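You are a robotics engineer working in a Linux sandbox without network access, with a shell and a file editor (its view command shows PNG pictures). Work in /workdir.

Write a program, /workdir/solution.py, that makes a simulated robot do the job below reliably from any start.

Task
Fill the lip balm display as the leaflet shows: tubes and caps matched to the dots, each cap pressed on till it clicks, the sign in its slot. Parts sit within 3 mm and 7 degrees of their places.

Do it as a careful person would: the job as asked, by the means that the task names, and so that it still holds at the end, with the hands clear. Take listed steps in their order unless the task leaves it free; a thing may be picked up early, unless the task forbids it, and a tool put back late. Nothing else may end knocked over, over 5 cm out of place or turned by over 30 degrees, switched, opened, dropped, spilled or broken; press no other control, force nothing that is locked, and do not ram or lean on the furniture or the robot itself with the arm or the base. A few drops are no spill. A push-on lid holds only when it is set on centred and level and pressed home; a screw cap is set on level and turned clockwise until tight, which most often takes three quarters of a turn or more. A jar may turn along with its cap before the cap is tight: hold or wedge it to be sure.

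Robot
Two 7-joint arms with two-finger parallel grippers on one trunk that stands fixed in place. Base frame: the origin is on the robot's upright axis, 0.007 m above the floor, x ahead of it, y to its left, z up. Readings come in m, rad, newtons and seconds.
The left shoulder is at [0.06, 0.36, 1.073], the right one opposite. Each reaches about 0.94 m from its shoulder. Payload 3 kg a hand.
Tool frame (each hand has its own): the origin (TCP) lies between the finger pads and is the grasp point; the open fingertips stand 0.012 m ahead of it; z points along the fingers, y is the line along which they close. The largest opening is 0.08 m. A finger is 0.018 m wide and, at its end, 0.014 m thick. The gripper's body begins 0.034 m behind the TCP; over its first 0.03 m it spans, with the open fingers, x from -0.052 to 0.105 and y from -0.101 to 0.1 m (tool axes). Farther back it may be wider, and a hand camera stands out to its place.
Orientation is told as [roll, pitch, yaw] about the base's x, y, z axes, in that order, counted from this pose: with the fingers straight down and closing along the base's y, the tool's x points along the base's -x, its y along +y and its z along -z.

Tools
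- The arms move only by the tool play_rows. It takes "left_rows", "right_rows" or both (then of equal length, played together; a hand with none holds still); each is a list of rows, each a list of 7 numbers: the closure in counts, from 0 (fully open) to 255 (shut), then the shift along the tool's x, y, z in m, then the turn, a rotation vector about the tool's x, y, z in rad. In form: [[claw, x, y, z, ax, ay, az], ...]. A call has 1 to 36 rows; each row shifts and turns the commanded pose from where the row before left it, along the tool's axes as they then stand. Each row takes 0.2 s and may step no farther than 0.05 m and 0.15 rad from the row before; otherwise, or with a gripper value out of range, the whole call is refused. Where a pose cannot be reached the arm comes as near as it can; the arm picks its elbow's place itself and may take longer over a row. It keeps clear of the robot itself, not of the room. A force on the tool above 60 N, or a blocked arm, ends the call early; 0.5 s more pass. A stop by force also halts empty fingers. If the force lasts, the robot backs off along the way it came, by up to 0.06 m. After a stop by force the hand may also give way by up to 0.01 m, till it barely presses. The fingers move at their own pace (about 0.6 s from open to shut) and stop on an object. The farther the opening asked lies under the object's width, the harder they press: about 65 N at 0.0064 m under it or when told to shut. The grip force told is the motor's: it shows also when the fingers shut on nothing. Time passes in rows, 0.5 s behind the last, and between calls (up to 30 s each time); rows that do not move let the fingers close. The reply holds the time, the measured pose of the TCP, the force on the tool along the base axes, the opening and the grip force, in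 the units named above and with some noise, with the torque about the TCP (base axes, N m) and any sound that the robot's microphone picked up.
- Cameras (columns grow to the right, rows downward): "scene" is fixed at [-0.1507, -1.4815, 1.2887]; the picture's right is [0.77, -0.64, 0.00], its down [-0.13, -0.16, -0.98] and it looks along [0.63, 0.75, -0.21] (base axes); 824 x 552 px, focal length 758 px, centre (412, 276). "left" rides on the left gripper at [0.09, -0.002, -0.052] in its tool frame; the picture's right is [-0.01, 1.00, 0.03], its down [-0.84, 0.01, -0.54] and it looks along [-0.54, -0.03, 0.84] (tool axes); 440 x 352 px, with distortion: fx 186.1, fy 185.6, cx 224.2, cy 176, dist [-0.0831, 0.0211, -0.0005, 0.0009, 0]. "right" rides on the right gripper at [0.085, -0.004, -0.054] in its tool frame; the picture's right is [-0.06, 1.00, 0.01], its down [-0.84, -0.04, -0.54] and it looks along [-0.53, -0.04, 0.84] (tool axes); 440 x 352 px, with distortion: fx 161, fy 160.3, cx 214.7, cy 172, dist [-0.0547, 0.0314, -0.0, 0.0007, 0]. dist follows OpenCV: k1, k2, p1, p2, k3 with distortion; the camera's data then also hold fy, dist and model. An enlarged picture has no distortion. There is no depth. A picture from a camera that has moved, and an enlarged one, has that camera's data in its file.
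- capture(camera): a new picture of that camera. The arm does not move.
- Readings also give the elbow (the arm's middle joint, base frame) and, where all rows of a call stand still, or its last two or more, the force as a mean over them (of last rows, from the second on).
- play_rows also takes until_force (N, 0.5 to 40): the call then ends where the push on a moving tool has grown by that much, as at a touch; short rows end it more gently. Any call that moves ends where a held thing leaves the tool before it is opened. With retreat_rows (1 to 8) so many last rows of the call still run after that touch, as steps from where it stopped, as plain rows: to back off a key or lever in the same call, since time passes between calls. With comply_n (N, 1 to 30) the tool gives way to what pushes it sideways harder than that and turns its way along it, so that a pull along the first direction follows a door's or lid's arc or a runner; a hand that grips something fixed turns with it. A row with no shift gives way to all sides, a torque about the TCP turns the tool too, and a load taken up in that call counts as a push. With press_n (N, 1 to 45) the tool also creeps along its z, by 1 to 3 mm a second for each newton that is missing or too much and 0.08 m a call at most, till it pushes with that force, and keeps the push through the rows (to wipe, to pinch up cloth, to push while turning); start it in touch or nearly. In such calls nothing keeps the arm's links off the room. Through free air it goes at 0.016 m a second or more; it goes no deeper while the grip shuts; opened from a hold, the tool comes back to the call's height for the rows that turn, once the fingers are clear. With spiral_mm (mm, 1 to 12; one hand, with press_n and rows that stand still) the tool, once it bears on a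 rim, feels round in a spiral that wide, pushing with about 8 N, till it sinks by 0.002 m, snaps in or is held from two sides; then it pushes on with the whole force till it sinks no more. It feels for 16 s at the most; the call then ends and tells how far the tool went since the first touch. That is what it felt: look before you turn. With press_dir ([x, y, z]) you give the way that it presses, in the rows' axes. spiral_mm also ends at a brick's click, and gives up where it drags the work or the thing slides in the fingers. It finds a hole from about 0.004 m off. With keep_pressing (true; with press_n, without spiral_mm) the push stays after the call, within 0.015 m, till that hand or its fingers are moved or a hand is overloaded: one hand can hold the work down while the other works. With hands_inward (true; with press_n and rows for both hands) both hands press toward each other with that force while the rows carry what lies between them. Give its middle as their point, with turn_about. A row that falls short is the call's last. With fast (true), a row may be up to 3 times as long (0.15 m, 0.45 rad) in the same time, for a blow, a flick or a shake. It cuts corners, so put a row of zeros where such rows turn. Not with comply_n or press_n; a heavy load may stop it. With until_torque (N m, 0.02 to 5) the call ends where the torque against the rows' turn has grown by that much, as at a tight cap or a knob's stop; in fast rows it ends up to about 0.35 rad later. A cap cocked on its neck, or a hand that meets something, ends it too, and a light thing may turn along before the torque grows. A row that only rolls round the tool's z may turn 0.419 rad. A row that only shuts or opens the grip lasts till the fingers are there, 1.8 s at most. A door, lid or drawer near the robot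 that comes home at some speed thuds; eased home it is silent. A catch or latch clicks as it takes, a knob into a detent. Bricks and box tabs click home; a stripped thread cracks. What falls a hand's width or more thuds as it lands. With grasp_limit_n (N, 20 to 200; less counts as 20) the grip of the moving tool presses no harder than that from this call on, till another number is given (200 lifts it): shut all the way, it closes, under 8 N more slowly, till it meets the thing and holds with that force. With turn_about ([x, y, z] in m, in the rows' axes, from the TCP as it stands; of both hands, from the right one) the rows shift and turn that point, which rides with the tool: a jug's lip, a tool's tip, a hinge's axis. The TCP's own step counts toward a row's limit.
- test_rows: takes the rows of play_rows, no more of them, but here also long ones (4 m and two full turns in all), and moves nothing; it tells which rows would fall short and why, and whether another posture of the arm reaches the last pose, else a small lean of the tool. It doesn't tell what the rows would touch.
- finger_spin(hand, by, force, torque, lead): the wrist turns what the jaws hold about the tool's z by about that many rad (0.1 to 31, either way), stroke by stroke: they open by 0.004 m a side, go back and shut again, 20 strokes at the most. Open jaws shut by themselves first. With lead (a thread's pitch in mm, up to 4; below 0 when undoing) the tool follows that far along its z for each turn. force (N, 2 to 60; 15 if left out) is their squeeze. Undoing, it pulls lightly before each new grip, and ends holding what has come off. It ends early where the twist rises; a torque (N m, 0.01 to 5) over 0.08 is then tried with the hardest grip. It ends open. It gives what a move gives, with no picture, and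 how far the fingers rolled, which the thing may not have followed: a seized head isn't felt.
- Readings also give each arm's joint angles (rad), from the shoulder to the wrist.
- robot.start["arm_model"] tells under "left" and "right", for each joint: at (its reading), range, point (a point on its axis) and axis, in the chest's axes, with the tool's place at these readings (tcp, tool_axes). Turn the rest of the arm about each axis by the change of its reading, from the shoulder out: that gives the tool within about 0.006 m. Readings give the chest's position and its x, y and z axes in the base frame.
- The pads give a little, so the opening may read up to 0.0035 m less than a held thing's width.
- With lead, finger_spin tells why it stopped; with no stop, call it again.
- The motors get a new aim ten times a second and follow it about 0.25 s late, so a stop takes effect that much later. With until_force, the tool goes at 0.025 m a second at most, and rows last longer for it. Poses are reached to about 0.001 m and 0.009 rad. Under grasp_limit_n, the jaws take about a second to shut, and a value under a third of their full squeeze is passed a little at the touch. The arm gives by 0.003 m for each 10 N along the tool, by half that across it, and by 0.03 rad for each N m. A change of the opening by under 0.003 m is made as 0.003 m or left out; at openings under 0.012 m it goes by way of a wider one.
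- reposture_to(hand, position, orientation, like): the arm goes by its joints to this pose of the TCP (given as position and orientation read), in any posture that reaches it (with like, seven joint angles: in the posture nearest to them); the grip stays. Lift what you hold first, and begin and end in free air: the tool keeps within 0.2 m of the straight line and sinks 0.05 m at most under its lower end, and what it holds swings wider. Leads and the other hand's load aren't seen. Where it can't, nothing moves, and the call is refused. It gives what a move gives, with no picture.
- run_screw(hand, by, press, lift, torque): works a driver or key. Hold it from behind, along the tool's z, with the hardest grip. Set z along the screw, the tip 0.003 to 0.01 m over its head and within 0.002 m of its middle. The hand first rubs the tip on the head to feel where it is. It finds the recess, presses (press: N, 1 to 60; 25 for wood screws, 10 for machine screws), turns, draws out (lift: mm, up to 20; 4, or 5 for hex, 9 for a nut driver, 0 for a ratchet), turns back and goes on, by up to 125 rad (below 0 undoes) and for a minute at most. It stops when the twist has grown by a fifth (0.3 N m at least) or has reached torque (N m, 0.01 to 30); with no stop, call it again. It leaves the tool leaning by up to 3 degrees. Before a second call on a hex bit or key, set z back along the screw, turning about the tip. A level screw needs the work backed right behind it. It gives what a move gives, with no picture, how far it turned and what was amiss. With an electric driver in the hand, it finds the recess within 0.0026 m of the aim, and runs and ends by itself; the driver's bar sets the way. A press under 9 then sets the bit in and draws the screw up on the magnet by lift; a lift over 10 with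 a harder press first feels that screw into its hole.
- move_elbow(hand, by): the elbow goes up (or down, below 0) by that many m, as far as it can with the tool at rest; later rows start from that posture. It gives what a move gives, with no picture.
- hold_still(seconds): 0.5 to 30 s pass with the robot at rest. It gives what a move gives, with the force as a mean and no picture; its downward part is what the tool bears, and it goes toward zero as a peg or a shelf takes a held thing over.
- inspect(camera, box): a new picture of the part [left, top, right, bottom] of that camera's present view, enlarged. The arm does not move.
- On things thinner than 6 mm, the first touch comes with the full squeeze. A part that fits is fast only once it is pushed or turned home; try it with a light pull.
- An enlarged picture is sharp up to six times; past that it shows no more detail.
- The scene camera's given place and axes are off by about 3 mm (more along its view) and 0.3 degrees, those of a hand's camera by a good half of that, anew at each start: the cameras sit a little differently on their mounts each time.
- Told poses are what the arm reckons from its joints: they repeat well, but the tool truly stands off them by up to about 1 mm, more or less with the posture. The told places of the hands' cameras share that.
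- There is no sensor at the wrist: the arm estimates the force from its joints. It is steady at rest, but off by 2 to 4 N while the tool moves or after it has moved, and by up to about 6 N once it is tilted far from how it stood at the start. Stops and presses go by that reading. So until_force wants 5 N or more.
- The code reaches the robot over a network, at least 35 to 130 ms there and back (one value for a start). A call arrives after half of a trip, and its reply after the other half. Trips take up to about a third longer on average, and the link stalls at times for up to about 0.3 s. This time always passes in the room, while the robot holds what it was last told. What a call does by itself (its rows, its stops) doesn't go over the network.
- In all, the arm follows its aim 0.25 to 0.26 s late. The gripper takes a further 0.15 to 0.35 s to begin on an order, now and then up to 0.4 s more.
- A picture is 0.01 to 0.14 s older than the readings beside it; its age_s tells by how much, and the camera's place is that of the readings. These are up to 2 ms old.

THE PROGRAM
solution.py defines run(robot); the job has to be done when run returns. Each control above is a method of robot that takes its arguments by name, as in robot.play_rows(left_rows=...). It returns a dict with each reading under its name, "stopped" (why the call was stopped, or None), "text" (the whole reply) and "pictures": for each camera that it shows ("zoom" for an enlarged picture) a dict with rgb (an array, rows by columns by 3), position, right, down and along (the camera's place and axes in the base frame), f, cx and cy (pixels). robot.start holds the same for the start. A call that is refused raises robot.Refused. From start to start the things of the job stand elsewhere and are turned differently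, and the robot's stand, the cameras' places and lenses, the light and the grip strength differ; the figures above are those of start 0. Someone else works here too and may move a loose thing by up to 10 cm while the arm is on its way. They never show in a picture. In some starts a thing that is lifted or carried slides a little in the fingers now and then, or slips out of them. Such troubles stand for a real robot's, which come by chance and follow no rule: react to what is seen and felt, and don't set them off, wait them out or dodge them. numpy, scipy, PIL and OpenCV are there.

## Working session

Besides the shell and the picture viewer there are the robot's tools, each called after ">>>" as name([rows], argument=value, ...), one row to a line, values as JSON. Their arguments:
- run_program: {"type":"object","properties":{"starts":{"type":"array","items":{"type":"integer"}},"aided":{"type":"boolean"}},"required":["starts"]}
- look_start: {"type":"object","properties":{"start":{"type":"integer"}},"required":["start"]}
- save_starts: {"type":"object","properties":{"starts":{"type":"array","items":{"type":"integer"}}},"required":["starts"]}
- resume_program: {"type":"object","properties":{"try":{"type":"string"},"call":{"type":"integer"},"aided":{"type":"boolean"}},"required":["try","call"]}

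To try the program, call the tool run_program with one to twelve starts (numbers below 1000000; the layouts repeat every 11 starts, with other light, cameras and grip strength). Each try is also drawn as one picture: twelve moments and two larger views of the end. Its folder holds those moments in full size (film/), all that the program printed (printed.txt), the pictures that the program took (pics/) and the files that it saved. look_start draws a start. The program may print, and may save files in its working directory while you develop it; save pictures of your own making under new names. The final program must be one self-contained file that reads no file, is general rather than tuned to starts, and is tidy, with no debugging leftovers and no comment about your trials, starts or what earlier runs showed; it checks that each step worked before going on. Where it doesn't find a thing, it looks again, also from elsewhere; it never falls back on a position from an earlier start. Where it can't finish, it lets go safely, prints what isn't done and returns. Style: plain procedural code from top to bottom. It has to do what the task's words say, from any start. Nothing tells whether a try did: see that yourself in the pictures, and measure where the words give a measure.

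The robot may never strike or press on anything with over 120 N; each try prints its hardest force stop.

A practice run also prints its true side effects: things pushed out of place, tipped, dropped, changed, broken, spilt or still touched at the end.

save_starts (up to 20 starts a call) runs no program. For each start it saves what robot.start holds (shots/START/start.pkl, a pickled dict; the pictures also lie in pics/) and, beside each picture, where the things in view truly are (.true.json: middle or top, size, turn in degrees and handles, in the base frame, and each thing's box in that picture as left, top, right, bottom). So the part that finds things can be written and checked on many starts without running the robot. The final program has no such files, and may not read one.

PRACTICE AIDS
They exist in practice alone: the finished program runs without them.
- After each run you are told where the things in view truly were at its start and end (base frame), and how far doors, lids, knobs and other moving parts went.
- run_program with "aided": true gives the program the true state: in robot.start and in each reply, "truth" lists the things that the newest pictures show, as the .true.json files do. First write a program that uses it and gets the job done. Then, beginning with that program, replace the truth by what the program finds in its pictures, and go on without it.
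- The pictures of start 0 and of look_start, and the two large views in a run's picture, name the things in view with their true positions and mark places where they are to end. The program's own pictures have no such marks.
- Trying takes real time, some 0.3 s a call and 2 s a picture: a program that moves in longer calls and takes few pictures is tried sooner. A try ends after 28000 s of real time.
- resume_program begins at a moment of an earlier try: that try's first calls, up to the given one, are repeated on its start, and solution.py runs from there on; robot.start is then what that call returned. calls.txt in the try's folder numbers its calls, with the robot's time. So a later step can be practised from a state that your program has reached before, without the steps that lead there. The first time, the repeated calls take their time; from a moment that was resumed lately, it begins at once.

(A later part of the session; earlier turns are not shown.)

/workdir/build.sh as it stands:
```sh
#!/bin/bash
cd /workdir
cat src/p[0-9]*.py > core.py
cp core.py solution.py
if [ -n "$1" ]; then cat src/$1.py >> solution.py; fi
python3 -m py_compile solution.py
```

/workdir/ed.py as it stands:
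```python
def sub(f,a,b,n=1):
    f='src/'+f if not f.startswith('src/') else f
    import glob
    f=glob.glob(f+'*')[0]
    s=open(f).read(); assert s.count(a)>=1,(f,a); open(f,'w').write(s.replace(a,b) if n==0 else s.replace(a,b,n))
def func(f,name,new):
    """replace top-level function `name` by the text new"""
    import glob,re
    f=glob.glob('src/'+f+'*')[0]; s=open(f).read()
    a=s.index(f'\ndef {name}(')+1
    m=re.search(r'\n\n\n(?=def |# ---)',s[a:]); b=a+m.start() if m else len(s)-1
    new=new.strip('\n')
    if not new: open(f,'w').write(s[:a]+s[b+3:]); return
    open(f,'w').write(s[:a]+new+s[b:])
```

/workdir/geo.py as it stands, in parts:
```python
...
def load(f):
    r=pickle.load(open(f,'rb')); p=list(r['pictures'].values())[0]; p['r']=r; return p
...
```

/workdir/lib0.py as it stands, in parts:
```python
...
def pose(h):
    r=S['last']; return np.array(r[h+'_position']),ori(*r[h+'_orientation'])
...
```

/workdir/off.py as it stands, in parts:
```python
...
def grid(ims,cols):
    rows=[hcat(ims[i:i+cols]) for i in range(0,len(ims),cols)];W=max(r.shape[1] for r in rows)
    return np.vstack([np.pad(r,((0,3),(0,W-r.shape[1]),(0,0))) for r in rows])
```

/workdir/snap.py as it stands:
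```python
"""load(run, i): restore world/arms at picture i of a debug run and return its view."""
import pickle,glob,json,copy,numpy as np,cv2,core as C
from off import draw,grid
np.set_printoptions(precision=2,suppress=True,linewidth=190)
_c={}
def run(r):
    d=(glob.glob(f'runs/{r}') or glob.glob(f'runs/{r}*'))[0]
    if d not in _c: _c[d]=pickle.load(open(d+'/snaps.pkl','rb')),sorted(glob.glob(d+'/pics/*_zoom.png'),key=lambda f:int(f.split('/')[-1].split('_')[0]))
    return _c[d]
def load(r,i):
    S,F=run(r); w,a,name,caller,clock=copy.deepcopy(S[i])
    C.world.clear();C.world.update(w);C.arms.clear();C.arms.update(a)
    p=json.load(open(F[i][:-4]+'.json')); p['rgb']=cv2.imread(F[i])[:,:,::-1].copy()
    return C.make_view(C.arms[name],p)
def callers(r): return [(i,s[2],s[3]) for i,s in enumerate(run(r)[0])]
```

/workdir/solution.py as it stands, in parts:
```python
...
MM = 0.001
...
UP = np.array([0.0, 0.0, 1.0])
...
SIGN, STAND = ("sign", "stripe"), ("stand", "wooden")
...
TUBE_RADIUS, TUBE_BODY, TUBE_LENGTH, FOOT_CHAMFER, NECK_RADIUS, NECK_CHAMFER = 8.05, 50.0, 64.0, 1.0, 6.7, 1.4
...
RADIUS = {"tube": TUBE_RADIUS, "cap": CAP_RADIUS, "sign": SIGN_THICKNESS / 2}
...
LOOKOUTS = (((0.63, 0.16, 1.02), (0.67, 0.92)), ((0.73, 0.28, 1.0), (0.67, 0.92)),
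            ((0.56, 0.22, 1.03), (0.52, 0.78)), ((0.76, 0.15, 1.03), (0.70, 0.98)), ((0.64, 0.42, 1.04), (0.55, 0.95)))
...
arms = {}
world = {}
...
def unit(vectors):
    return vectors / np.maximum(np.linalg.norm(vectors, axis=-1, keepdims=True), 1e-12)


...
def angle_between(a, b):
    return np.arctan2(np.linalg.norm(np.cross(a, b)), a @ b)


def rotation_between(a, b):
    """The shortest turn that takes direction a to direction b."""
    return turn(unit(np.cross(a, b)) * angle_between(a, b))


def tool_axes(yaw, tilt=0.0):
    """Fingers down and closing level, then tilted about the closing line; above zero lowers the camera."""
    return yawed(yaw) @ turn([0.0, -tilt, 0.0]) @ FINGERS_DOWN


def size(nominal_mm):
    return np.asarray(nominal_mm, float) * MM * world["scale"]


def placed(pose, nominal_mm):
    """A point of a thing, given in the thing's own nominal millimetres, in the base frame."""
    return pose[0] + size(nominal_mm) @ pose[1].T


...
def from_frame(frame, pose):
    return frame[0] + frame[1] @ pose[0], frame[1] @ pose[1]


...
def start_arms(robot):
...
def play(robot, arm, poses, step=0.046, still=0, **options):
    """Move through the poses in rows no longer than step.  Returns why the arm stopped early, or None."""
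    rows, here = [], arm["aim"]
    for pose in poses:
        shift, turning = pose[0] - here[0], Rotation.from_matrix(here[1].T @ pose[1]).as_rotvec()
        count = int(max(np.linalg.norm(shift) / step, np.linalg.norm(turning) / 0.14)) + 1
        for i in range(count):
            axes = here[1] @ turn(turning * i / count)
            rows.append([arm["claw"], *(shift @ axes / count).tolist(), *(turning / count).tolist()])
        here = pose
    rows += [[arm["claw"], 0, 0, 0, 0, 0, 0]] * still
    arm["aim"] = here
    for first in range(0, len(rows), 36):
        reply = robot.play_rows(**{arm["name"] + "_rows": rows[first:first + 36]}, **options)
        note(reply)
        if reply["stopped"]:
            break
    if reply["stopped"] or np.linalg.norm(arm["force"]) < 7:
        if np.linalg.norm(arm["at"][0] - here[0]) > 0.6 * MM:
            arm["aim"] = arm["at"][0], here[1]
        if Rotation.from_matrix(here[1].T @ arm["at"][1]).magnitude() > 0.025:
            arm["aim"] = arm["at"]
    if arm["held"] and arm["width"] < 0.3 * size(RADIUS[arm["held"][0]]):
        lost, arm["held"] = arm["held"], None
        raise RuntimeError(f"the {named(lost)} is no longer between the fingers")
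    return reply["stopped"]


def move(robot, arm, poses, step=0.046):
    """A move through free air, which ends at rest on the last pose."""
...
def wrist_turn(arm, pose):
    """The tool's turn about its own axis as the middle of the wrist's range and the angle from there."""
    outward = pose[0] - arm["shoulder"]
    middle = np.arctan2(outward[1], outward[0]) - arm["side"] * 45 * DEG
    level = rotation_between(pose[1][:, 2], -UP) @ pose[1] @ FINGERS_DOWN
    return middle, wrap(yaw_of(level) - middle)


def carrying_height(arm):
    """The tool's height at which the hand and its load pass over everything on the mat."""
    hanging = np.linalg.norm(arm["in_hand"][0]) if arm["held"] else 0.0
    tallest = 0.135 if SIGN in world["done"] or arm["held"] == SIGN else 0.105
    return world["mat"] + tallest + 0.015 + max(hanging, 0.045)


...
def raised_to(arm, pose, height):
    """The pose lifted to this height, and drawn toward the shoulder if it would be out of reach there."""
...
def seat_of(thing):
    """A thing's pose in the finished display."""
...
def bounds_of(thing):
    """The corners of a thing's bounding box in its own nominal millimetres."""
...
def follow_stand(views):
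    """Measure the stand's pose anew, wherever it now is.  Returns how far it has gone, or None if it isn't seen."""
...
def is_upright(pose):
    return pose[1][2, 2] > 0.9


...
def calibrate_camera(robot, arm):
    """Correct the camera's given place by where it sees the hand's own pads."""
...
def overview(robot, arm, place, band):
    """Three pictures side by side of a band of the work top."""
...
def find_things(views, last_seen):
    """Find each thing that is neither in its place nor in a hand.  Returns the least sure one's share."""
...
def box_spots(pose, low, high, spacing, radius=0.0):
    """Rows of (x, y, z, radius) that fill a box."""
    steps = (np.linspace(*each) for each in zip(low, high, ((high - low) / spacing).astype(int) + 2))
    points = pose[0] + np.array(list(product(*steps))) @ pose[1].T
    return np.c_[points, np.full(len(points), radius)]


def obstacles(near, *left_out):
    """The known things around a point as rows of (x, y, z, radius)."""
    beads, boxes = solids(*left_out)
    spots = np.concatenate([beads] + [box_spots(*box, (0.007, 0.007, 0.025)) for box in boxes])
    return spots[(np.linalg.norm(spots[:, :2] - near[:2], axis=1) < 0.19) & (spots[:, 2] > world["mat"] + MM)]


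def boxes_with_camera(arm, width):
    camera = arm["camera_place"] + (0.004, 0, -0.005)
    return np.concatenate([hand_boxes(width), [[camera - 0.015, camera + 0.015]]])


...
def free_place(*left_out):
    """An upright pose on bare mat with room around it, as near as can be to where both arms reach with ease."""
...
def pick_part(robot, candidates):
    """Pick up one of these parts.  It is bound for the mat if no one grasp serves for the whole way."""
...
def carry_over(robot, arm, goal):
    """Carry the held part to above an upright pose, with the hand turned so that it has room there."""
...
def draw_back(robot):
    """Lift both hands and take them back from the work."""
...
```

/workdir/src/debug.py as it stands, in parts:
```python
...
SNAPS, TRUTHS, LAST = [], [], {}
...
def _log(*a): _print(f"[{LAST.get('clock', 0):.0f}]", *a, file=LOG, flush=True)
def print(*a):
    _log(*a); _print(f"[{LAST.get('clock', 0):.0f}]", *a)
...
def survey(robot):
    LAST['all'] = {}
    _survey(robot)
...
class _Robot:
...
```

```bash
cd /workdir
python3 -c "
import pickle
T=pickle.load(open('runs/020_start10/truths.pkl','rb'))
t=T[30]; t=t['things'] if isinstance(t,dict) else t
for x in t[:30]: 
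    if 'cap' not in x['name']: print(x)
" | cut -c1-420; cat off.py; nproc; free -g; df -h . | tail -1; du -sh runs
```

```text
{'name': 'lip balm display stand', 'centre': [0.777, 0.019, 0.777], 'size': [0.179, 0.119, 0.059], 'yaw': -93.0, 'tilt': 0, 'foot_top_z': [0.748, 0.806]}
{'name': 'open lip balm tube', 'centre': [0.79, 0.083, 0.806], 'size': [0.016, 0.016, 0.063], 'yaw': -124.0, 'tilt': 0, 'foot_top_z': [0.774, 0.838]}
{'name': 'open lip balm tube', 'centre': [0.833, 0.143, 0.756], 'size': [0.016, 0.016, 0.063], 'yaw': 129.0, 'tilt': 90, 'foot_top_z': [0.744, 0.767]}
{'name': 'open lip balm tube', 'centre': [0.822, 0.212, 0.779], 'size': [0.016, 0.016, 0.063], 'yaw': 94.0, 'tilt': 0, 'foot_top_z': [0.748, 0.811]}
{'name': 'open lip balm tube', 'centre': [0.747, 0.257, 0.779], 'size': [0.016, 0.016, 0.063], 'yaw': -43.0, 'tilt': 0, 'foot_top_z': [0.748, 0.811]}
{'name': 'open lip balm tube', 'centre': [0.744, 0.222, 0.779], 'size': [0.016, 0.016, 0.063], 'yaw': -17.0, 'tilt': 0, 'foot_top_z': [0.748, 0.811]}
{'name': 'open lip balm tube', 'centre': [0.831, 0.26, 0.779], 'size': [0.016, 0.016, 0.063], 'yaw': -1.0, 'tilt': 0, 'foot_top_z': [0.748, 0.811]}
{'name': 'open lip balm tube', 'centre': [0.806, 0.181, 0.779], 'size': [0.016, 0.016, 0.063], 'yaw': -158.0, 'tilt': 0, 'foot_top_z': [0.748, 0.811]}
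{'name': 'header sign', 'centre': [0.897, -0.224, 0.791], 'size': [0.139, 0.002, 0.087], 'yaw': 91.0, 'tilt': 0, 'foot_top_z': [0.748, 0.835]}
import pickle,numpy as np,cv2,core as C
from geo import truth,STARTS,hcat
np.set_printoptions(precision=2,suppress=True,linewidth=170)
def getview(h,f):
    r=pickle.load(open(f,'rb')); rd=dict(r['readings']); rd['text']=''
    C.note(rd)
    return C.make_view(C.arms[h],r['pictures']['zoom'])
def setup(s):
    d=f'runs/006_start{s}/'; g=truth(s)
    C.world.update(mat=0.75,scale=0.96,stand=None,loose={},done=set(),clicks=0,far=0)
    for h,side in (('left',1),('right',-1)):
        m=pickle.load(open(d+f'pad_{h}.pkl','rb'))['mount']; l,_,rr=np.linalg.svd(m['R'])
        C.arms[h]=dict(name=h,side=side,shoulder=np.array([0.06,0.36*side,1.073]),held=None,camera_axes=l@rr,camera_place=m['t'],camera_shift=np.zeros(3),white=np.ones(3),width=0.08)
    for h,arm in C.arms.items():
        v=getview(h,d+f'pad_{h}.pkl');T=v['tool']
        n,share,cnt=C.fit_outline([v],lambda n,view:C.pad_outline((T[0]+v['axes']@n,T[1]),arm['width']),[0.001,0.001,0.003],0.006,lambda v,p:np.zeros(len(p),bool))
        arm['camera_shift']=-arm['camera_axes']@n
        C.balance_white(getview(h,d+f'wide_{h}.pkl'))
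    return d,g
def draw(view,things,z=2,crop=False):
    im=np.clip(255*(view['rgb']/255)**0.75,0,255).astype(np.uint8)[:,:,::-1]
    im=cv2.resize(im,None,fx=z,fy=z,interpolation=cv2.INTER_CUBIC)
    for thing,pose in things.items():
        strokes=C.outline_of(thing,pose,view,pose)
        n,e,vis,found=C.match_outline(view,strokes,3,C.hidden_test(thing,('tube',thing[1])))
        px=C.project(view,np.concatenate([s[0] for s in strokes]))
        for p,q,v,f in zip(px,e,vis,found):
            if not np.all(np.abs(p)<5000): continue
            ok=f and np.linalg.norm(p-q)<1.3
            cv2.circle(im,tuple(np.round(((p+0.5)*z-0.5)*4).astype(int).tolist()),4,(0,255,0) if ok else (0,0,255) if v else (255,128,0),-1,cv2.LINE_AA,2)
    if crop:
        lo=np.maximum((px.min(0)-12)*z,0).astype(int);hi=((px.max(0)+12)*z).astype(int); im=im[lo[1]:hi[1],lo[0]:hi[0]]
    return im[::-1,::-1].copy()
def grid(ims,cols):
    rows=[hcat(ims[i:i+cols]) for i in range(0,len(ims),cols)];W=max(r.shape[1] for r in rows)
    return np.vstack([np.pad(r,((0,3),(0,W-r.shape[1]),(0,0))) for r in rows])
2
               total        used        free      shared  buff/cache   available
Mem:               3           0           3           0           0           3
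Swap:              0           0           0
/dev/vda        252G  1.7G   80G   3% /
191M	runs
```

```bash
cd /workdir && cp -r src src_bak4 && cat > e1.py <<'E'
from ed import *
func('p2','carrying_height','')
func('p2','travel','''
def lifted_clear(arm, pose):
    """The pose lifted so far that the hand and its load pass over whatever stands near it."""
    thing = arm["held"]
    if thing in (None, SIGN):
        hanging = np.linalg.norm(arm["in_hand"][0]) if thing else 0.045
        return raised_to(arm, pose, world["mat"] + (0.15 if thing or SIGN in world["done"] else 0.12) + hanging)
    hand = [box_spots(pose, *box, 0.04)[:, :3] for box in boxes_with_camera(arm, arm["width"])]
    points = np.concatenate(hand + [placed(from_frame(pose, arm["in_hand"]), bounds_of(thing))])
    spots = obstacles(pose[0], thing)
    near = np.linalg.norm(points[:, None, :2] - spots[:, :2], axis=2) < 0.04
    tallest = np.max(near * (spots[:, 2] + spots[:, 3]), axis=1, initial=world["mat"] + size(TUBE_LENGTH))
    return raised_to(arm, pose, pose[0][2] + np.max(tallest - points[:, 2]) + 0.014)


def travel(robot, arm, pose):
    """Go up till clear and across to above the pose, turning the wrist the way that it can."""
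    step = 0.025 if arm["held"] else 0.045
    start, end = lifted_clear(arm, arm["aim"]), lifted_clear(arm, pose)
    first, last = sum(wrist_turn(arm, start)), sum(wrist_turn(arm, end))
    turning = abs(last - first) + angle_between(start[1][:, 2], end[1][:, 2])
    count = int(max(np.linalg.norm(end[0] - start[0]) / step, turning / 0.135)) + 1
    path = [raised_to(arm, arm["aim"], min(arm["aim"][0][2] + 0.04, start[0][2])), start, start]
    for share in np.arange(1, count) / count:
        pointing = unit(start[1][:, 2] + share * (end[1][:, 2] - start[1][:, 2]))
        axes = rotation_between(-UP, pointing) @ tool_axes(first + share * (last - first))
        path.append(lifted_clear(arm, (start[0] + share * (end[0] - start[0]), axes)))
    move(robot, arm, path + [end], step + MM)
''')
sub('p2','''    if arm["held"] and arm["width"] < 0.3 * size(RADIUS[arm["held"][0]]):''','''    if arm["held"] and (arm["width"] < 0.3 * size(RADIUS[arm["held"][0]]) or "left the tool" in reply["text"]):''')
E
python3 e1.py && cat >> src/debug.py <<'E'
# deliberate drops (development only)
DROPS = {}
_take2 = take
def take(robot, arm, thing, in_hand=None):
    _take2(robot, arm, thing, in_hand)
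    LAST['takes'] = LAST.get('takes', 0) + 1
    if DROPS.get('when', lambda n, thing: False)(LAST['takes'], thing): LAST['drop'] = arm['name']
_travel = travel
def travel(robot, arm, pose):
    LAST['armed'] = LAST.get('drop') == arm['name']
    try: _travel(robot, arm, pose)
    finally: LAST['armed'] = False
def _play_rows(self, **k):
    key = str(LAST.get('drop')) + '_rows'
    if not (LAST.get('armed') and key in k): return self.robot.play_rows(**k)
    rng = LAST.setdefault('rng', np.random.default_rng(int(world['mat'] * 1e7) + DROPS.get('seed', 0)))
    LAST['drop'] = None
    rows = [list(r) for r in k[key]]
    i = int(rng.integers(1, max(min(len(rows) - 4, 26), 2)))
    rows = rows[:i + 3]
    for r in rows[i:]: r[0] = 170
    r = dict(self.robot.play_rows(**{key: rows + [[170] + [0] * 6] * 2 + [[255] + [0] * 6] * 3}))
    r['stopped'] = 'the held thing left the tool (test)'; r['text'] += '\nthe held thing left the tool (test)'
    _log('DROP at', np.array(r[key[:-5] + '_position']) * 1e3)
    return r
_Robot.play_rows = _play_rows
E
./build.sh debug && cat >> solution.py <<'E'
DROPS['when'] = lambda n, thing: True
def _run(robot):
    world.update(mat=0.75, scale=1.0, stand=None, far=0.0, clicks=0, loose={}, done=set(), clicked=set(), relayed=[], missed=[])
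    start_arms(robot)
    for arm in arms.values(): calibrate_camera(robot, arm)
    survey(robot)
    for pair in ([("tube","red"),("cap","red")],[("tube","orange"),("cap","orange"),("cap","blue")],[("tube","yellow"),("cap","yellow"),("cap","green")],[("tube","green"),("tube","pink"),("cap","pink")]):
        for thing in pair:
            try:
                if thing in world["loose"] and is_upright(world["loose"][thing]):
                    world["missed"] = list(world["loose"]) * 2
                    pick_part(robot, [thing])
                    arm = next(a for a in arms.values() if a["held"])
                    carry_over(robot, arm, seat_of(thing) if arm["tries_left"] else free_place(thing))
            except RuntimeError as e:
                _log("Trouble", e)
        draw_back(robot)
        views = world["views"] = []
        for lookout in LOOKOUTS[:3] if pair[0][1] != "green" else LOOKOUTS:
            for arm in arms.values(): views += overview(robot, arm, *lookout)
        follow_stand(views); find_things(views, world["loose"])
        _log('survey', len(SNAPS))
    draw_back(robot)
E
python3 -m py_compile solution.py
```

```text
(no output)
```

>>> run_program(starts=[0,1,2,4,5,9], aided=true)

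```text
start 0: the program ran to its end; ended at 444 s after 262 calls; force stops 0; side effects: none; picture: runs/021_start0/film.png
truly, at the start (base frame, m): lip balm display stand middle [0.767, -0.03, 0.771], turned -112.0 degrees; open lip balm tube middle [0.774, 0.243, 0.773], turned -137.0 degrees; open lip balm tube middle [0.762, 0.142, 0.773], turned -21.0 degrees; open lip balm tube middle [0.752, 0.208, 0.773], turned -92.0 degrees; open lip balm tube middle [0.822, 0.182, 0.773], turned -41.0 degrees; open lip balm tube middle [0.851, 0.199, 0.773], turned 37.0 degrees; open lip balm tube middle [0.821, 0.138, 0.773], turned 179.0 degrees; open lip balm tube middle [0.846, 0.289, 0.773], turned -151.0 degrees; header sign middle [0.831, -0.288, 0.785], turned 85.0 degrees; lip balm cap middle [0.778, -0.326, 0.752], turned -119.0 degrees; lip balm cap middle [0.763, -0.206, 0.752], turned -35.0 degrees; lip balm cap middle [0.713, -0.217, 0.752], turned 14.0 degrees; lip balm cap middle [0.74, -0.354, 0.752], turned -17.0 degrees; lip balm cap middle [0.777, -0.243, 0.752], turned 148.0 degrees; lip balm cap middle [0.698, -0.308, 0.752], turned -150.0 degrees; lip balm cap middle [0.693, -0.27, 0.752], turned -51.0 degrees
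truly, at the end (base frame, m): lip balm display stand middle [0.767, -0.03, 0.771], turned -112.0 degrees; open lip balm tube middle [0.742, 0.088, 0.75], turned 59.0 degrees; open lip balm tube middle [0.8, 0.101, 0.75], turned -166.0 degrees; open lip balm tube middle [0.757, 0.114, 0.773], turned -85.0 degrees; open lip balm tube middle [0.822, 0.183, 0.773], turned -41.0 degrees; open lip balm tube middle [0.851, 0.199, 0.773], turned 37.0 degrees; open lip balm tube middle [0.821, 0.138, 0.773], turned 179.0 degrees; open lip balm tube middle [0.845, 0.288, 0.773], turned -151.0 degrees; header sign middle [0.831, -0.288, 0.785], turned 85.0 degrees; lip balm cap middle [0.778, -0.327, 0.752], turned -119.0 degrees; lip balm cap middle [0.763, -0.207, 0.752], turned -36.0 degrees; lip balm cap middle [0.713, -0.216, 0.752], turned 14.0 degrees; lip balm cap middle [0.722, -0.159, 0.75], turned 39.0 degrees; lip balm cap middle [0.758, -0.192, 0.75], turned 119.0 degrees; lip balm cap middle [0.698, -0.308, 0.752], turned -150.0 degrees; lip balm cap middle [0.702, -0.191, 0.752], turned -47.0 degrees

start 1: the program ran to its end; ended at 430 s after 251 calls; force stops 0; side effects: wj balm pink on the floor; picture: runs/021_start1/film.png
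truly, at the start (base frame, m): lip balm display stand middle [0.787, -0.039, 0.786], turned -98.0 degrees; open lip balm tube middle [0.794, 0.172, 0.789], turned 98.0 degrees; open lip balm tube middle [0.839, 0.158, 0.789], turned -33.0 degrees; open lip balm tube middle [0.757, 0.129, 0.789], turned 79.0 degrees; open lip balm tube middle [0.818, 0.133, 0.789], turned 124.0 degrees; open lip balm tube middle [0.829, 0.277, 0.789], turned -45.0 degrees; open lip balm tube middle [0.846, 0.187, 0.789], turned 54.0 degrees; open lip balm tube middle [0.782, 0.236, 0.789], turned -155.0 degrees; header sign middle [0.872, -0.28, 0.8], turned 86.0 degrees; lip balm cap middle [0.733, -0.292, 0.768], turned -12.0 degrees; lip balm cap middle [0.793, -0.263, 0.768], turned 147.0 degrees; lip balm cap middle [0.815, -0.284, 0.768], turned -39.0 degrees; lip balm cap middle [0.801, -0.331, 0.768], turned -44.0 degrees; lip balm cap middle [0.812, -0.215, 0.768], turned 47.0 degrees; lip balm cap middle [0.741, -0.205, 0.768], turned -52.0 degrees; lip balm cap middle [0.751, -0.338, 0.768], turned 105.0 degrees
truly, at the end (base frame, m): lip balm display stand middle [0.787, -0.039, 0.786], turned -98.0 degrees; open lip balm tube middle [0.793, 0.156, 0.766], turned -94.0 degrees; open lip balm tube middle [0.783, 0.059, 0.766], turned -92.0 degrees; open lip balm tube middle [0.72, 0.135, 0.766], turned 72.0 degrees; open lip balm tube middle [0.797, -0.1, 0.817], turned -69.0 degrees; open lip balm tube middle [0.829, 0.277, 0.789], turned -45.0 degrees; open lip balm tube middle [0.846, 0.187, 0.789], turned 54.0 degrees; open lip balm tube middle [0.681, 0.406, 0.017], turned -139.0 degrees; header sign middle [0.872, -0.28, 0.8], turned 86.0 degrees; lip balm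 cap middle [0.769, -0.14, 0.766], turned -8.0 degrees; lip balm cap middle [0.8, -0.116, 0.812], turned -146.0 degrees; lip balm cap middle [0.813, -0.261, 0.768], turned -38.0 degrees; lip balm cap middle [0.791, -0.157, 0.768], turned -28.0 degrees; lip balm cap middle [0.761, 0.006, 0.792], turned 31.0 degrees; lip balm cap middle [0.741, -0.205, 0.768], turned -52.0 degrees; lip balm cap middle [0.75, -0.166, 0.768], turned 118.0 degrees

start 2: the program ran to its end; ended at 464 s after 271 calls; force stops 0; side effects: none; picture: runs/021_start2/film.png
truly, at the start (base frame, m): lip balm display stand middle [0.781, -0.065, 0.779], turned -86.0 degrees; open lip balm tube middle [0.83, 0.206, 0.781], turned 36.0 degrees; open lip balm tube middle [0.777, 0.201, 0.781], turned 22.0 degrees; open lip balm tube middle [0.752, 0.128, 0.781], turned -92.0 degrees; open lip balm tube middle [0.762, 0.245, 0.781], turned 90.0 degrees; open lip balm tube middle [0.836, 0.166, 0.781], turned -56.0 degrees; open lip balm tube middle [0.872, 0.232, 0.781], turned 47.0 degrees; open lip balm tube middle [0.841, 0.095, 0.781], turned 68.0 degrees; header sign middle [0.871, -0.317, 0.793], turned 85.0 degrees; lip balm cap middle [0.804, -0.244, 0.759], turned -143.0 degrees; lip balm cap middle [0.784, -0.379, 0.759], turned 60.0 degrees; lip balm cap middle [0.734, -0.29, 0.759], turned 77.0 degrees; lip balm cap middle [0.79, -0.289, 0.759], turned 2.0 degrees; lip balm cap middle [0.762, -0.337, 0.759], turned 62.0 degrees; lip balm cap middle [0.76, -0.252, 0.759], turned 116.0 degrees; lip balm cap middle [0.814, -0.33, 0.759], turned -159.0 degrees
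truly, at the end (base frame, m): lip balm display stand middle [0.781, -0.065, 0.779], turned -86.0 degrees; open lip balm tube middle [0.798, 0.065, 0.781], turned -5.0 degrees; open lip balm tube middle [0.783, 0.075, 0.757], turned -5.0 degrees; open lip balm tube middle [0.602, 0.09, 0.757], turned 171.0 degrees; open lip balm tube middle [0.628, -0.04, 0.757], turned -3.0 degrees; open lip balm tube middle [0.836, 0.166, 0.781], turned -56.0 degrees; open lip balm tube middle [0.872, 0.232, 0.781], turned 47.0 degrees; open lip balm tube middle [0.816, 0.043, 0.781], turned 63.0 degrees; header sign middle [0.871, -0.317, 0.793], turned 85.0 degrees; lip balm cap middle [0.809, -0.095, 0.804], turned -45.0 degrees; lip balm cap middle [0.749, -0.112, 0.785], turned -79.0 degrees; lip balm cap middle [0.75, -0.237, 0.759], turned 82.0 degrees; lip balm cap middle [0.789, -0.289, 0.759], turned 7.0 degrees; lip balm cap middle [0.752, -0.166, 0.759], turned 78.0 degrees; lip balm cap middle [0.76, -0.252, 0.759], turned 116.0 degrees; lip balm cap middle [0.762, -0.153, 0.791], turned -102.0 degrees

start 4: the program ran to its end; ended at 459 s after 264 calls; force stops 0; side effects: none; picture: runs/021_start4/film.png
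truly, at the start (base frame, m): lip balm display stand middle [0.789, -0.059, 0.768], turned -88.0 degrees; open lip balm tube middle [0.775, 0.138, 0.77], turned 13.0 degrees; open lip balm tube middle [0.836, 0.194, 0.77], turned -87.0 degrees; open lip balm tube middle [0.835, 0.128, 0.77], turned 104.0 degrees; open lip balm tube middle [0.791, 0.224, 0.77], turned 121.0 degrees; open lip balm tube middle [0.826, 0.099, 0.77], turned -141.0 degrees; open lip balm tube middle [0.846, 0.243, 0.77], turned 126.0 degrees; open lip balm tube middle [0.747, 0.11, 0.77], turned 33.0 degrees; header sign middle [0.851, -0.303, 0.781], turned 84.0 degrees; lip balm cap middle [0.784, -0.276, 0.75], turned 54.0 degrees; lip balm cap middle [0.774, -0.344, 0.75], turned -77.0 degrees; lip balm cap middle [0.73, -0.301, 0.75], turned -96.0 degrees; lip balm cap middle [0.737, -0.222, 0.75], turned -64.0 degrees; lip balm cap middle [0.724, -0.357, 0.75], turned 82.0 degrees; lip balm cap middle [0.783, -0.385, 0.75], turned 115.0 degrees; lip balm cap middle [0.807, -0.226, 0.75], turned 74.0 degrees
truly, at the end (base frame, m): lip balm display stand middle [0.789, -0.059, 0.768], turned -88.0 degrees; open lip balm tube middle [0.733, 0.084, 0.748], turned -61.0 degrees; open lip balm tube middle [0.865, 0.153, 0.748], turned 103.0 degrees; open lip balm tube middle [0.78, 0.084, 0.748], turned -79.0 degrees; open lip balm tube middle [0.787, 0.258, 0.748], turned -175.0 degrees; open lip balm tube middle [0.826, 0.099, 0.77], turned -141.0 degrees; open lip balm tube middle [0.846, 0.243, 0.77], turned 126.0 degrees; open lip balm tube middle [0.743, -0.098, 0.778], turned -177.0 degrees; header sign middle [0.851, -0.303, 0.781], turned 84.0 degrees; lip balm cap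 middle [0.788, -0.189, 0.75], turned 61.0 degrees; lip balm cap middle [0.776, -0.313, 0.75], turned -71.0 degrees; lip balm cap middle [0.744, -0.26, 0.75], turned -98.0 degrees; lip balm cap middle [0.754, -0.159, 0.748], turned 174.0 degrees; lip balm cap middle [0.651, -0.097, 0.748], turned 97.0 degrees; lip balm cap middle [0.783, -0.385, 0.75], turned 115.0 degrees; lip balm cap middle [0.769, -0.122, 0.779], turned 162.0 degrees

start 5: the program ran to its end; ended at 428 s after 256 calls; force stops 0; side effects: none; picture: runs/021_start5/film.png
truly, at the start (base frame, m): lip balm display stand middle [0.806, 0.038, 0.778], turned -108.0 degrees; open lip balm tube middle [0.803, 0.224, 0.781], turned 100.0 degrees; open lip balm tube middle [0.753, 0.185, 0.781], turned -32.0 degrees; open lip balm tube middle [0.806, 0.336, 0.781], turned 117.0 degrees; open lip balm tube middle [0.823, 0.18, 0.781], turned 97.0 degrees; open lip balm tube middle [0.744, 0.255, 0.781], turned 178.0 degrees; open lip balm tube middle [0.826, 0.277, 0.781], turned -143.0 degrees; open lip balm tube middle [0.765, 0.303, 0.781], turned -157.0 degrees; header sign middle [0.865, -0.219, 0.792], turned 90.0 degrees; lip balm cap middle [0.793, -0.163, 0.76], turned -117.0 degrees; lip balm cap middle [0.821, -0.142, 0.76], turned 30.0 degrees; lip balm cap middle [0.801, -0.25, 0.76], turned -165.0 degrees; lip balm cap middle [0.746, -0.15, 0.76], turned -77.0 degrees; lip balm cap middle [0.727, -0.203, 0.76], turned -132.0 degrees; lip balm cap middle [0.82, -0.297, 0.76], turned 11.0 degrees; lip balm cap middle [0.756, -0.264, 0.76], turned -61.0 degrees
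truly, at the end (base frame, m): lip balm display stand middle [0.806, 0.038, 0.778], turned -108.0 degrees; open lip balm tube middle [0.817, 0.157, 0.781], turned 101.0 degrees; open lip balm tube middle [0.754, 0.185, 0.781], turned -32.0 degrees; open lip balm tube middle [0.779, 0.166, 0.758], turned -97.0 degrees; open lip balm tube middle [0.812, 0.207, 0.763], turned 1.0 degrees; open lip balm tube middle [0.744, 0.255, 0.781], turned 178.0 degrees; open lip balm tube middle [0.826, 0.277, 0.781], turned -143.0 degrees; open lip balm tube middle [0.766, 0.199, 0.79], turned -143.0 degrees; header sign middle [0.865, -0.219, 0.792], turned 90.0 degrees; lip balm cap middle [0.788, -0.147, 0.758], turned -162.0 degrees; lip balm cap middle [0.823, -0.143, 0.76], turned 31.0 degrees; lip balm cap middle [0.827, -0.124, 0.758], turned -143.0 degrees; lip balm cap middle [0.746, -0.149, 0.76], turned -76.0 degrees; lip balm cap middle [0.721, -0.064, 0.76], turned -151.0 degrees; lip balm cap middle [0.82, -0.297, 0.76], turned 11.0 degrees; lip balm cap middle [0.735, -0.208, 0.76], turned -58.0 degrees

start 9: the program ran to its end; ended at 447 s after 260 calls; force stops 0; side effects: none; picture: runs/021_start9/film.png
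truly, at the start (base frame, m): lip balm display stand middle [0.779, -0.052, 0.782], turned -107.0 degrees; open lip balm tube middle [0.823, 0.117, 0.785], turned 73.0 degrees; open lip balm tube middle [0.763, 0.122, 0.785], turned 154.0 degrees; open lip balm tube middle [0.835, 0.266, 0.785], turned 154.0 degrees; open lip balm tube middle [0.813, 0.24, 0.785], turned -121.0 degrees; open lip balm tube middle [0.767, 0.267, 0.785], turned 63.0 degrees; open lip balm tube middle [0.767, 0.196, 0.785], turned -86.0 degrees; open lip balm tube middle [0.839, 0.15, 0.785], turned -178.0 degrees; header sign middle [0.838, -0.284, 0.796], turned 80.0 degrees; lip balm cap middle [0.707, -0.257, 0.763], turned -56.0 degrees; lip balm cap middle [0.796, -0.34, 0.763], turned -27.0 degrees; lip balm cap middle [0.727, -0.3, 0.763], turned -110.0 degrees; lip balm cap middle [0.777, -0.196, 0.763], turned -134.0 degrees; lip balm cap middle [0.798, -0.259, 0.763], turned 153.0 degrees; lip balm cap middle [0.766, -0.301, 0.763], turned 96.0 degrees; lip balm cap middle [0.722, -0.204, 0.763], turned -75.0 degrees
truly, at the end (base frame, m): lip balm display stand middle [0.779, -0.052, 0.782], turned -107.0 degrees; open lip balm tube middle [0.815, 0.077, 0.785], turned 51.0 degrees; open lip balm tube middle [0.727, 0.03, 0.78], turned -53.0 degrees; open lip balm tube middle [0.659, 0.056, 0.762], turned 60.0 degrees; open lip balm tube middle [0.814, 0.24, 0.785], turned -121.0 degrees; open lip balm tube middle [0.767, 0.267, 0.785], turned 63.0 degrees; open lip balm tube middle [0.767, 0.196, 0.785], turned -86.0 degrees; open lip balm tube middle [0.839, 0.149, 0.785], turned -180.0 degrees; header sign middle [0.838, -0.284, 0.796], turned 80.0 degrees;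 lip balm cap middle [0.726, -0.254, 0.762], turned -85.0 degrees; lip balm cap middle [0.796, -0.337, 0.763], turned -28.0 degrees; lip balm cap middle [0.76, -0.145, 0.763], turned -68.0 degrees; lip balm cap middle [0.797, -0.214, 0.763], turned 88.0 degrees; lip balm cap middle [0.782, -0.077, 0.803], turned -160.0 degrees; lip balm cap middle [0.766, -0.301, 0.763], turned 96.0 degrees; lip balm cap middle [0.722, -0.202, 0.763], turned -76.0 degrees
```

```bash
cd /workdir && cat > dropset.py <<'E'
"""surveys of the drop runs: (run, first snap, last snap) + merged truth"""
import pickle,glob,numpy as np,snap,core as C
def sets(pat='021_*'):
    out=[]
    for d in sorted(glob.glob('runs/'+pat)):
        r=d.split('/')[-1]; c=snap.callers(r); cur=[]
        for i,who,t in c+[(0,'',0)]:
            if who.endswith('overview'): cur.append(i)
            elif cur: out.append((r,cur)); cur=[]
    return out
_T={}
def truth(r,idx):
    if r not in _T: _T[r]=pickle.load(open(f'runs/{r}/truths.pkl','rb'))
    m={}
    for i in idx:
        t=_T[r][i] or []; t=t['things'] if isinstance(t,dict) else t
        for x in t:
            for k in list(m):
                if k[0]==x['name'] and np.linalg.norm(np.subtract(k[1],x['centre']))<0.004: del m[k]
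            m[x['name'],tuple(x['centre'])]=x
    return list(m.values())
if __name__=='__main__':
    S=sets()
    for r,idx in S:
        if len(idx)==30:
            print(r,idx[0],[(x['name'][-4:],x['centre'],x['tilt'],x['yaw']) for x in truth(r,idx) if x['tilt']>3])
E
./build.sh; python3 dropset.py; grep -h "DROP\|Trouble" runs/021_start{0,1,9}/log.txt | grep -v "no longer between" | cut -c1-120
```

```text
[39] DROP at [794.2  50.9 865.3]
[64] DROP at [ 777.1 -303.3  857. ]
[122] DROP at [775.7  30.8 866.9]
[150] DROP at [ 766.1 -166.7  836.7]
[170] DROP at [ 766.  -146.1  837.7]
[228] DROP at [758.2  66.2 864.7]
[254] DROP at [ 712.3 -217.2  837. ]
[271] DROP at [ 747.  -139.3  836. ]
[335] DROP at [821.4 182.2 868.5]
[354] DROP at [845.4 288.7 865.2]
[380] DROP at [ 705.4 -151.6  837.4]
[43] DROP at [799.1  85.9 879. ]
[66] DROP at [781.4 -77.  848.9]
[124] DROP at [821.4  83.  879.5]
[148] DROP at [797.8 -46.  850.3]
[168] DROP at [760.2   4.4 848.6]
[233] DROP at [ 806.1 -211.1  860.9]
[250] DROP at [ 787.4 -126.5  854.2]
[309] DROP at [ 785.6 -102.1  885.1]
[329] DROP at [767.4 117.2 882.7]
[352] DROP at [ 748.  -124.8  850.2]
[40] DROP at [813.   61.3 875.8]
[64] DROP at [ 706.4 -258.   847.4]
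[120] DROP at [792.5 -33.8 874.5]
[151] DROP at [ 794.5 -338.7  867.7]
[168] DROP at [772.6 -94.6 853.7]
[229] DROP at [675.7  16.2 874.4]
[256] DROP at [ 771.1 -119.3  846. ]
[278] DROP at [ 772.8 -149.7  846.8]
[341] DROP at [806.4 194.1 882.4]
[360] DROP at [837.6 151.  879.4]
[384] DROP at [ 726.9 -155.2  846.5]
```

```bash
cd /workdir && python3 -c "
import snap,dropset
print([(r,i[0],len(i)) for r,i in dropset.sets()][:12]); print(snap.callers('021_start0')[:5])"; ls runs/021_start0/pics | wc -l
```

```text
[]
[(0, 'left', 'g>calibrate_camera'), (1, 'right', 'g>calibrate_camera'), (2, 'left', 'survey>overview'), (3, 'left', 'survey>overview'), (4, 'left', 'survey>overview')]
246
```

```bash
cd /workdir && sed -i "s/for i,who,t in c+\[(0,'',0)\]/for i,_,who in c+[(0,'','')]/" dropset.py && python3 dropset.py && cat > t_a.py <<'E'
import snap,dropset,cv2,numpy as np,core as C
ims=[]
for r,idx in dropset.sets():
    if len(idx)==30:
        for i in (idx[0],idx[3]):
            v=snap.load(r,i); ims.append(np.clip(255*(v['rgb']/255)**0.75,0,255).astype(np.uint8)[::-1,::-1,::-1].copy())
print(ims[0].shape)
cv2.imwrite('v/a.png',snap.grid(ims,4))
E
python3 t_a.py
```

```text
021_start0 90 [('tube', [0.742, 0.088, 0.75], 90, 59.0), ('tube', [0.8, 0.101, 0.75], 90, -166.0), (' cap', [0.722, -0.159, 0.75], 90, 39.0), (' cap', [0.758, -0.192, 0.75], 90, 119.0)]
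021_start1 89 [('tube', [0.793, 0.156, 0.766], 90, -94.0), ('tube', [0.783, 0.059, 0.766], 90, -92.0), ('tube', [0.72, 0.135, 0.766], 90, 72.0), ('tube', [0.797, -0.1, 0.817], 75, -69.0), ('tube', [0.681, 0.406, 0.017], 90, -139.0), (' cap', [0.769, -0.14, 0.766], 90, -8.0), (' cap', [0.761, 0.006, 0.792], 47, 31.0)]
021_start2 90 [('tube', [0.783, 0.075, 0.757], 90, -5.0), ('tube', [0.602, 0.09, 0.757], 90, 171.0), ('tube', [0.628, -0.04, 0.757], 90, -3.0), (' cap', [0.809, -0.095, 0.804], 90, -45.0), (' cap', [0.749, -0.112, 0.785], 137, -79.0)]
021_start4 90 [('tube', [0.733, 0.084, 0.748], 90, -61.0), ('tube', [0.865, 0.153, 0.748], 90, 103.0), ('tube', [0.78, 0.084, 0.748], 90, -79.0), ('tube', [0.787, 0.258, 0.748], 90, -175.0), ('tube', [0.743, -0.098, 0.778], 90, -177.0), (' cap', [0.754, -0.159, 0.748], 90, 174.0), (' cap', [0.651, -0.097, 0.748], 90, 97.0)]
021_start5 90 [('tube', [0.779, 0.166, 0.758], 90, -97.0), ('tube', [0.812, 0.207, 0.763], 104, 1.0), (' cap', [0.788, -0.147, 0.758], 90, -162.0), (' cap', [0.827, -0.124, 0.758], 90, -143.0), (' cap', [0.721, -0.064, 0.76], 180, -151.0)]
021_start9 90 [('tube', [0.727, 0.03, 0.78], 135, -53.0), ('tube', [0.659, 0.056, 0.762], 90, 60.0), (' cap', [0.726, -0.254, 0.762], 90, -85.0), (' cap', [0.797, -0.214, 0.763], 180, 88.0), (' cap', [0.782, -0.077, 0.803], 138, -160.0)]
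(351, 440, 3)
```

View /workdir/v/a.png

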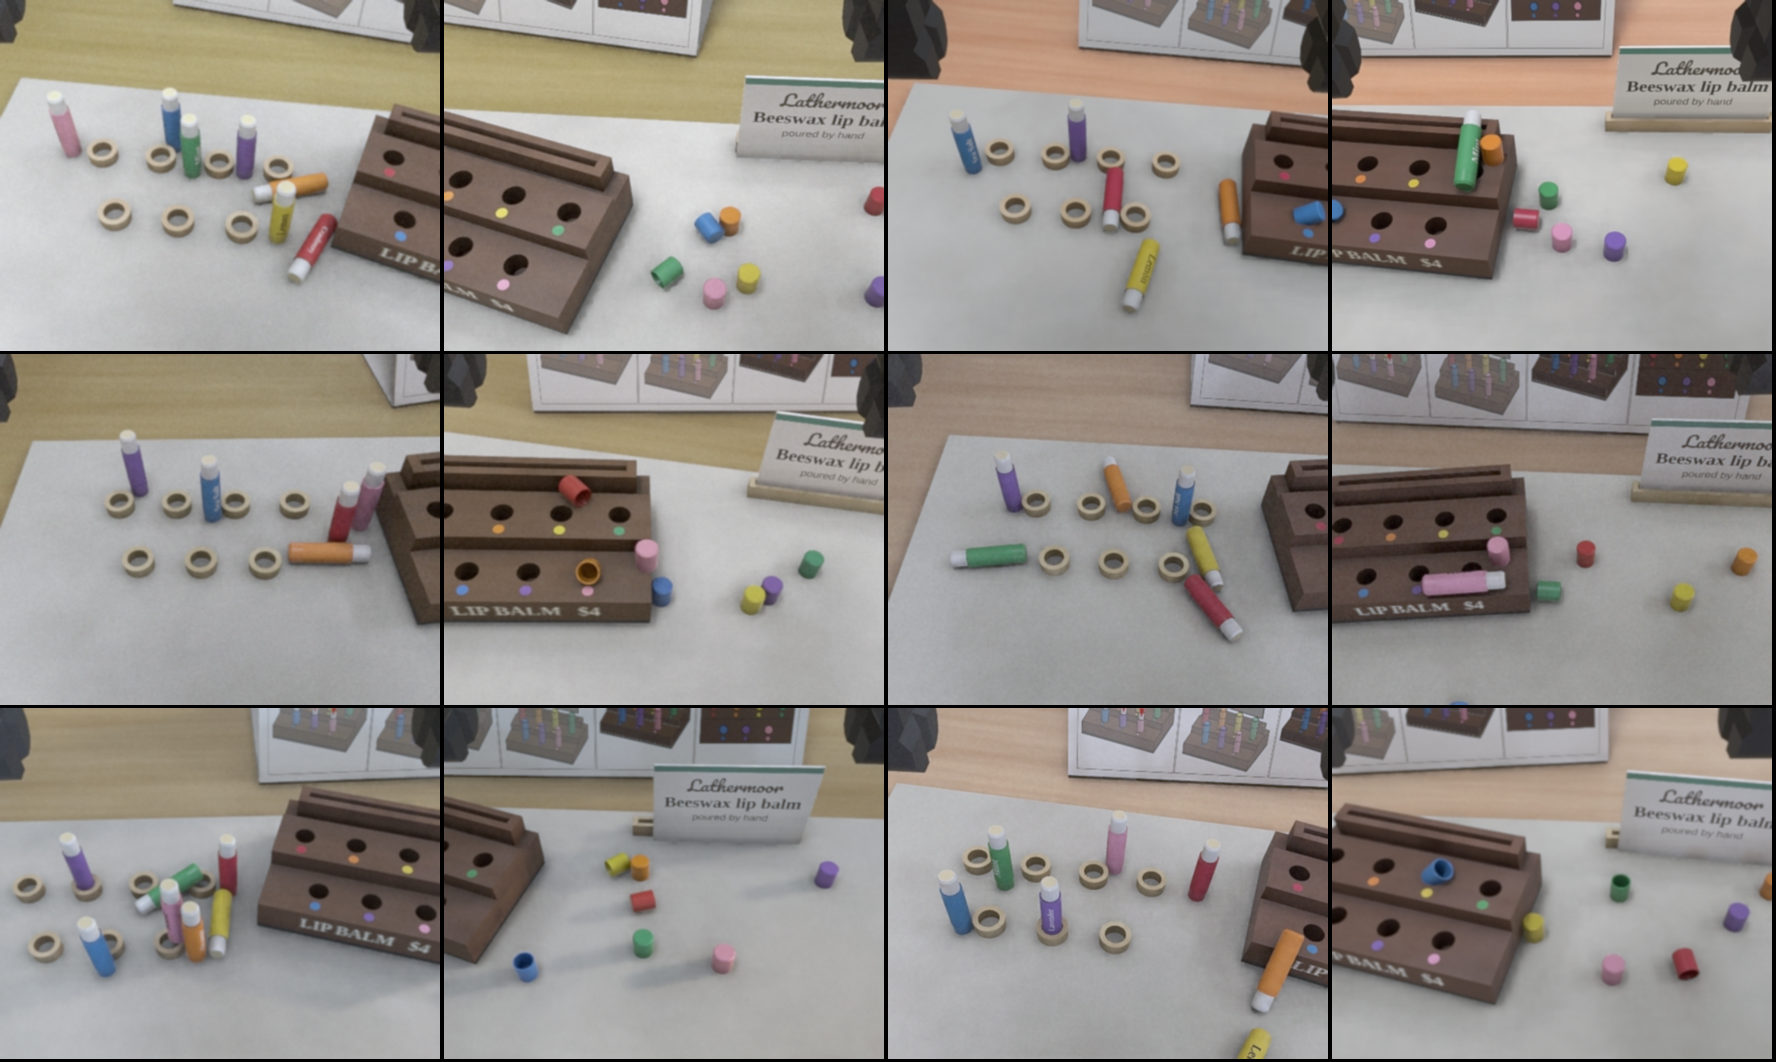

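```bash
cd /workdir
./build.sh debug
```

```text
(no output)
```

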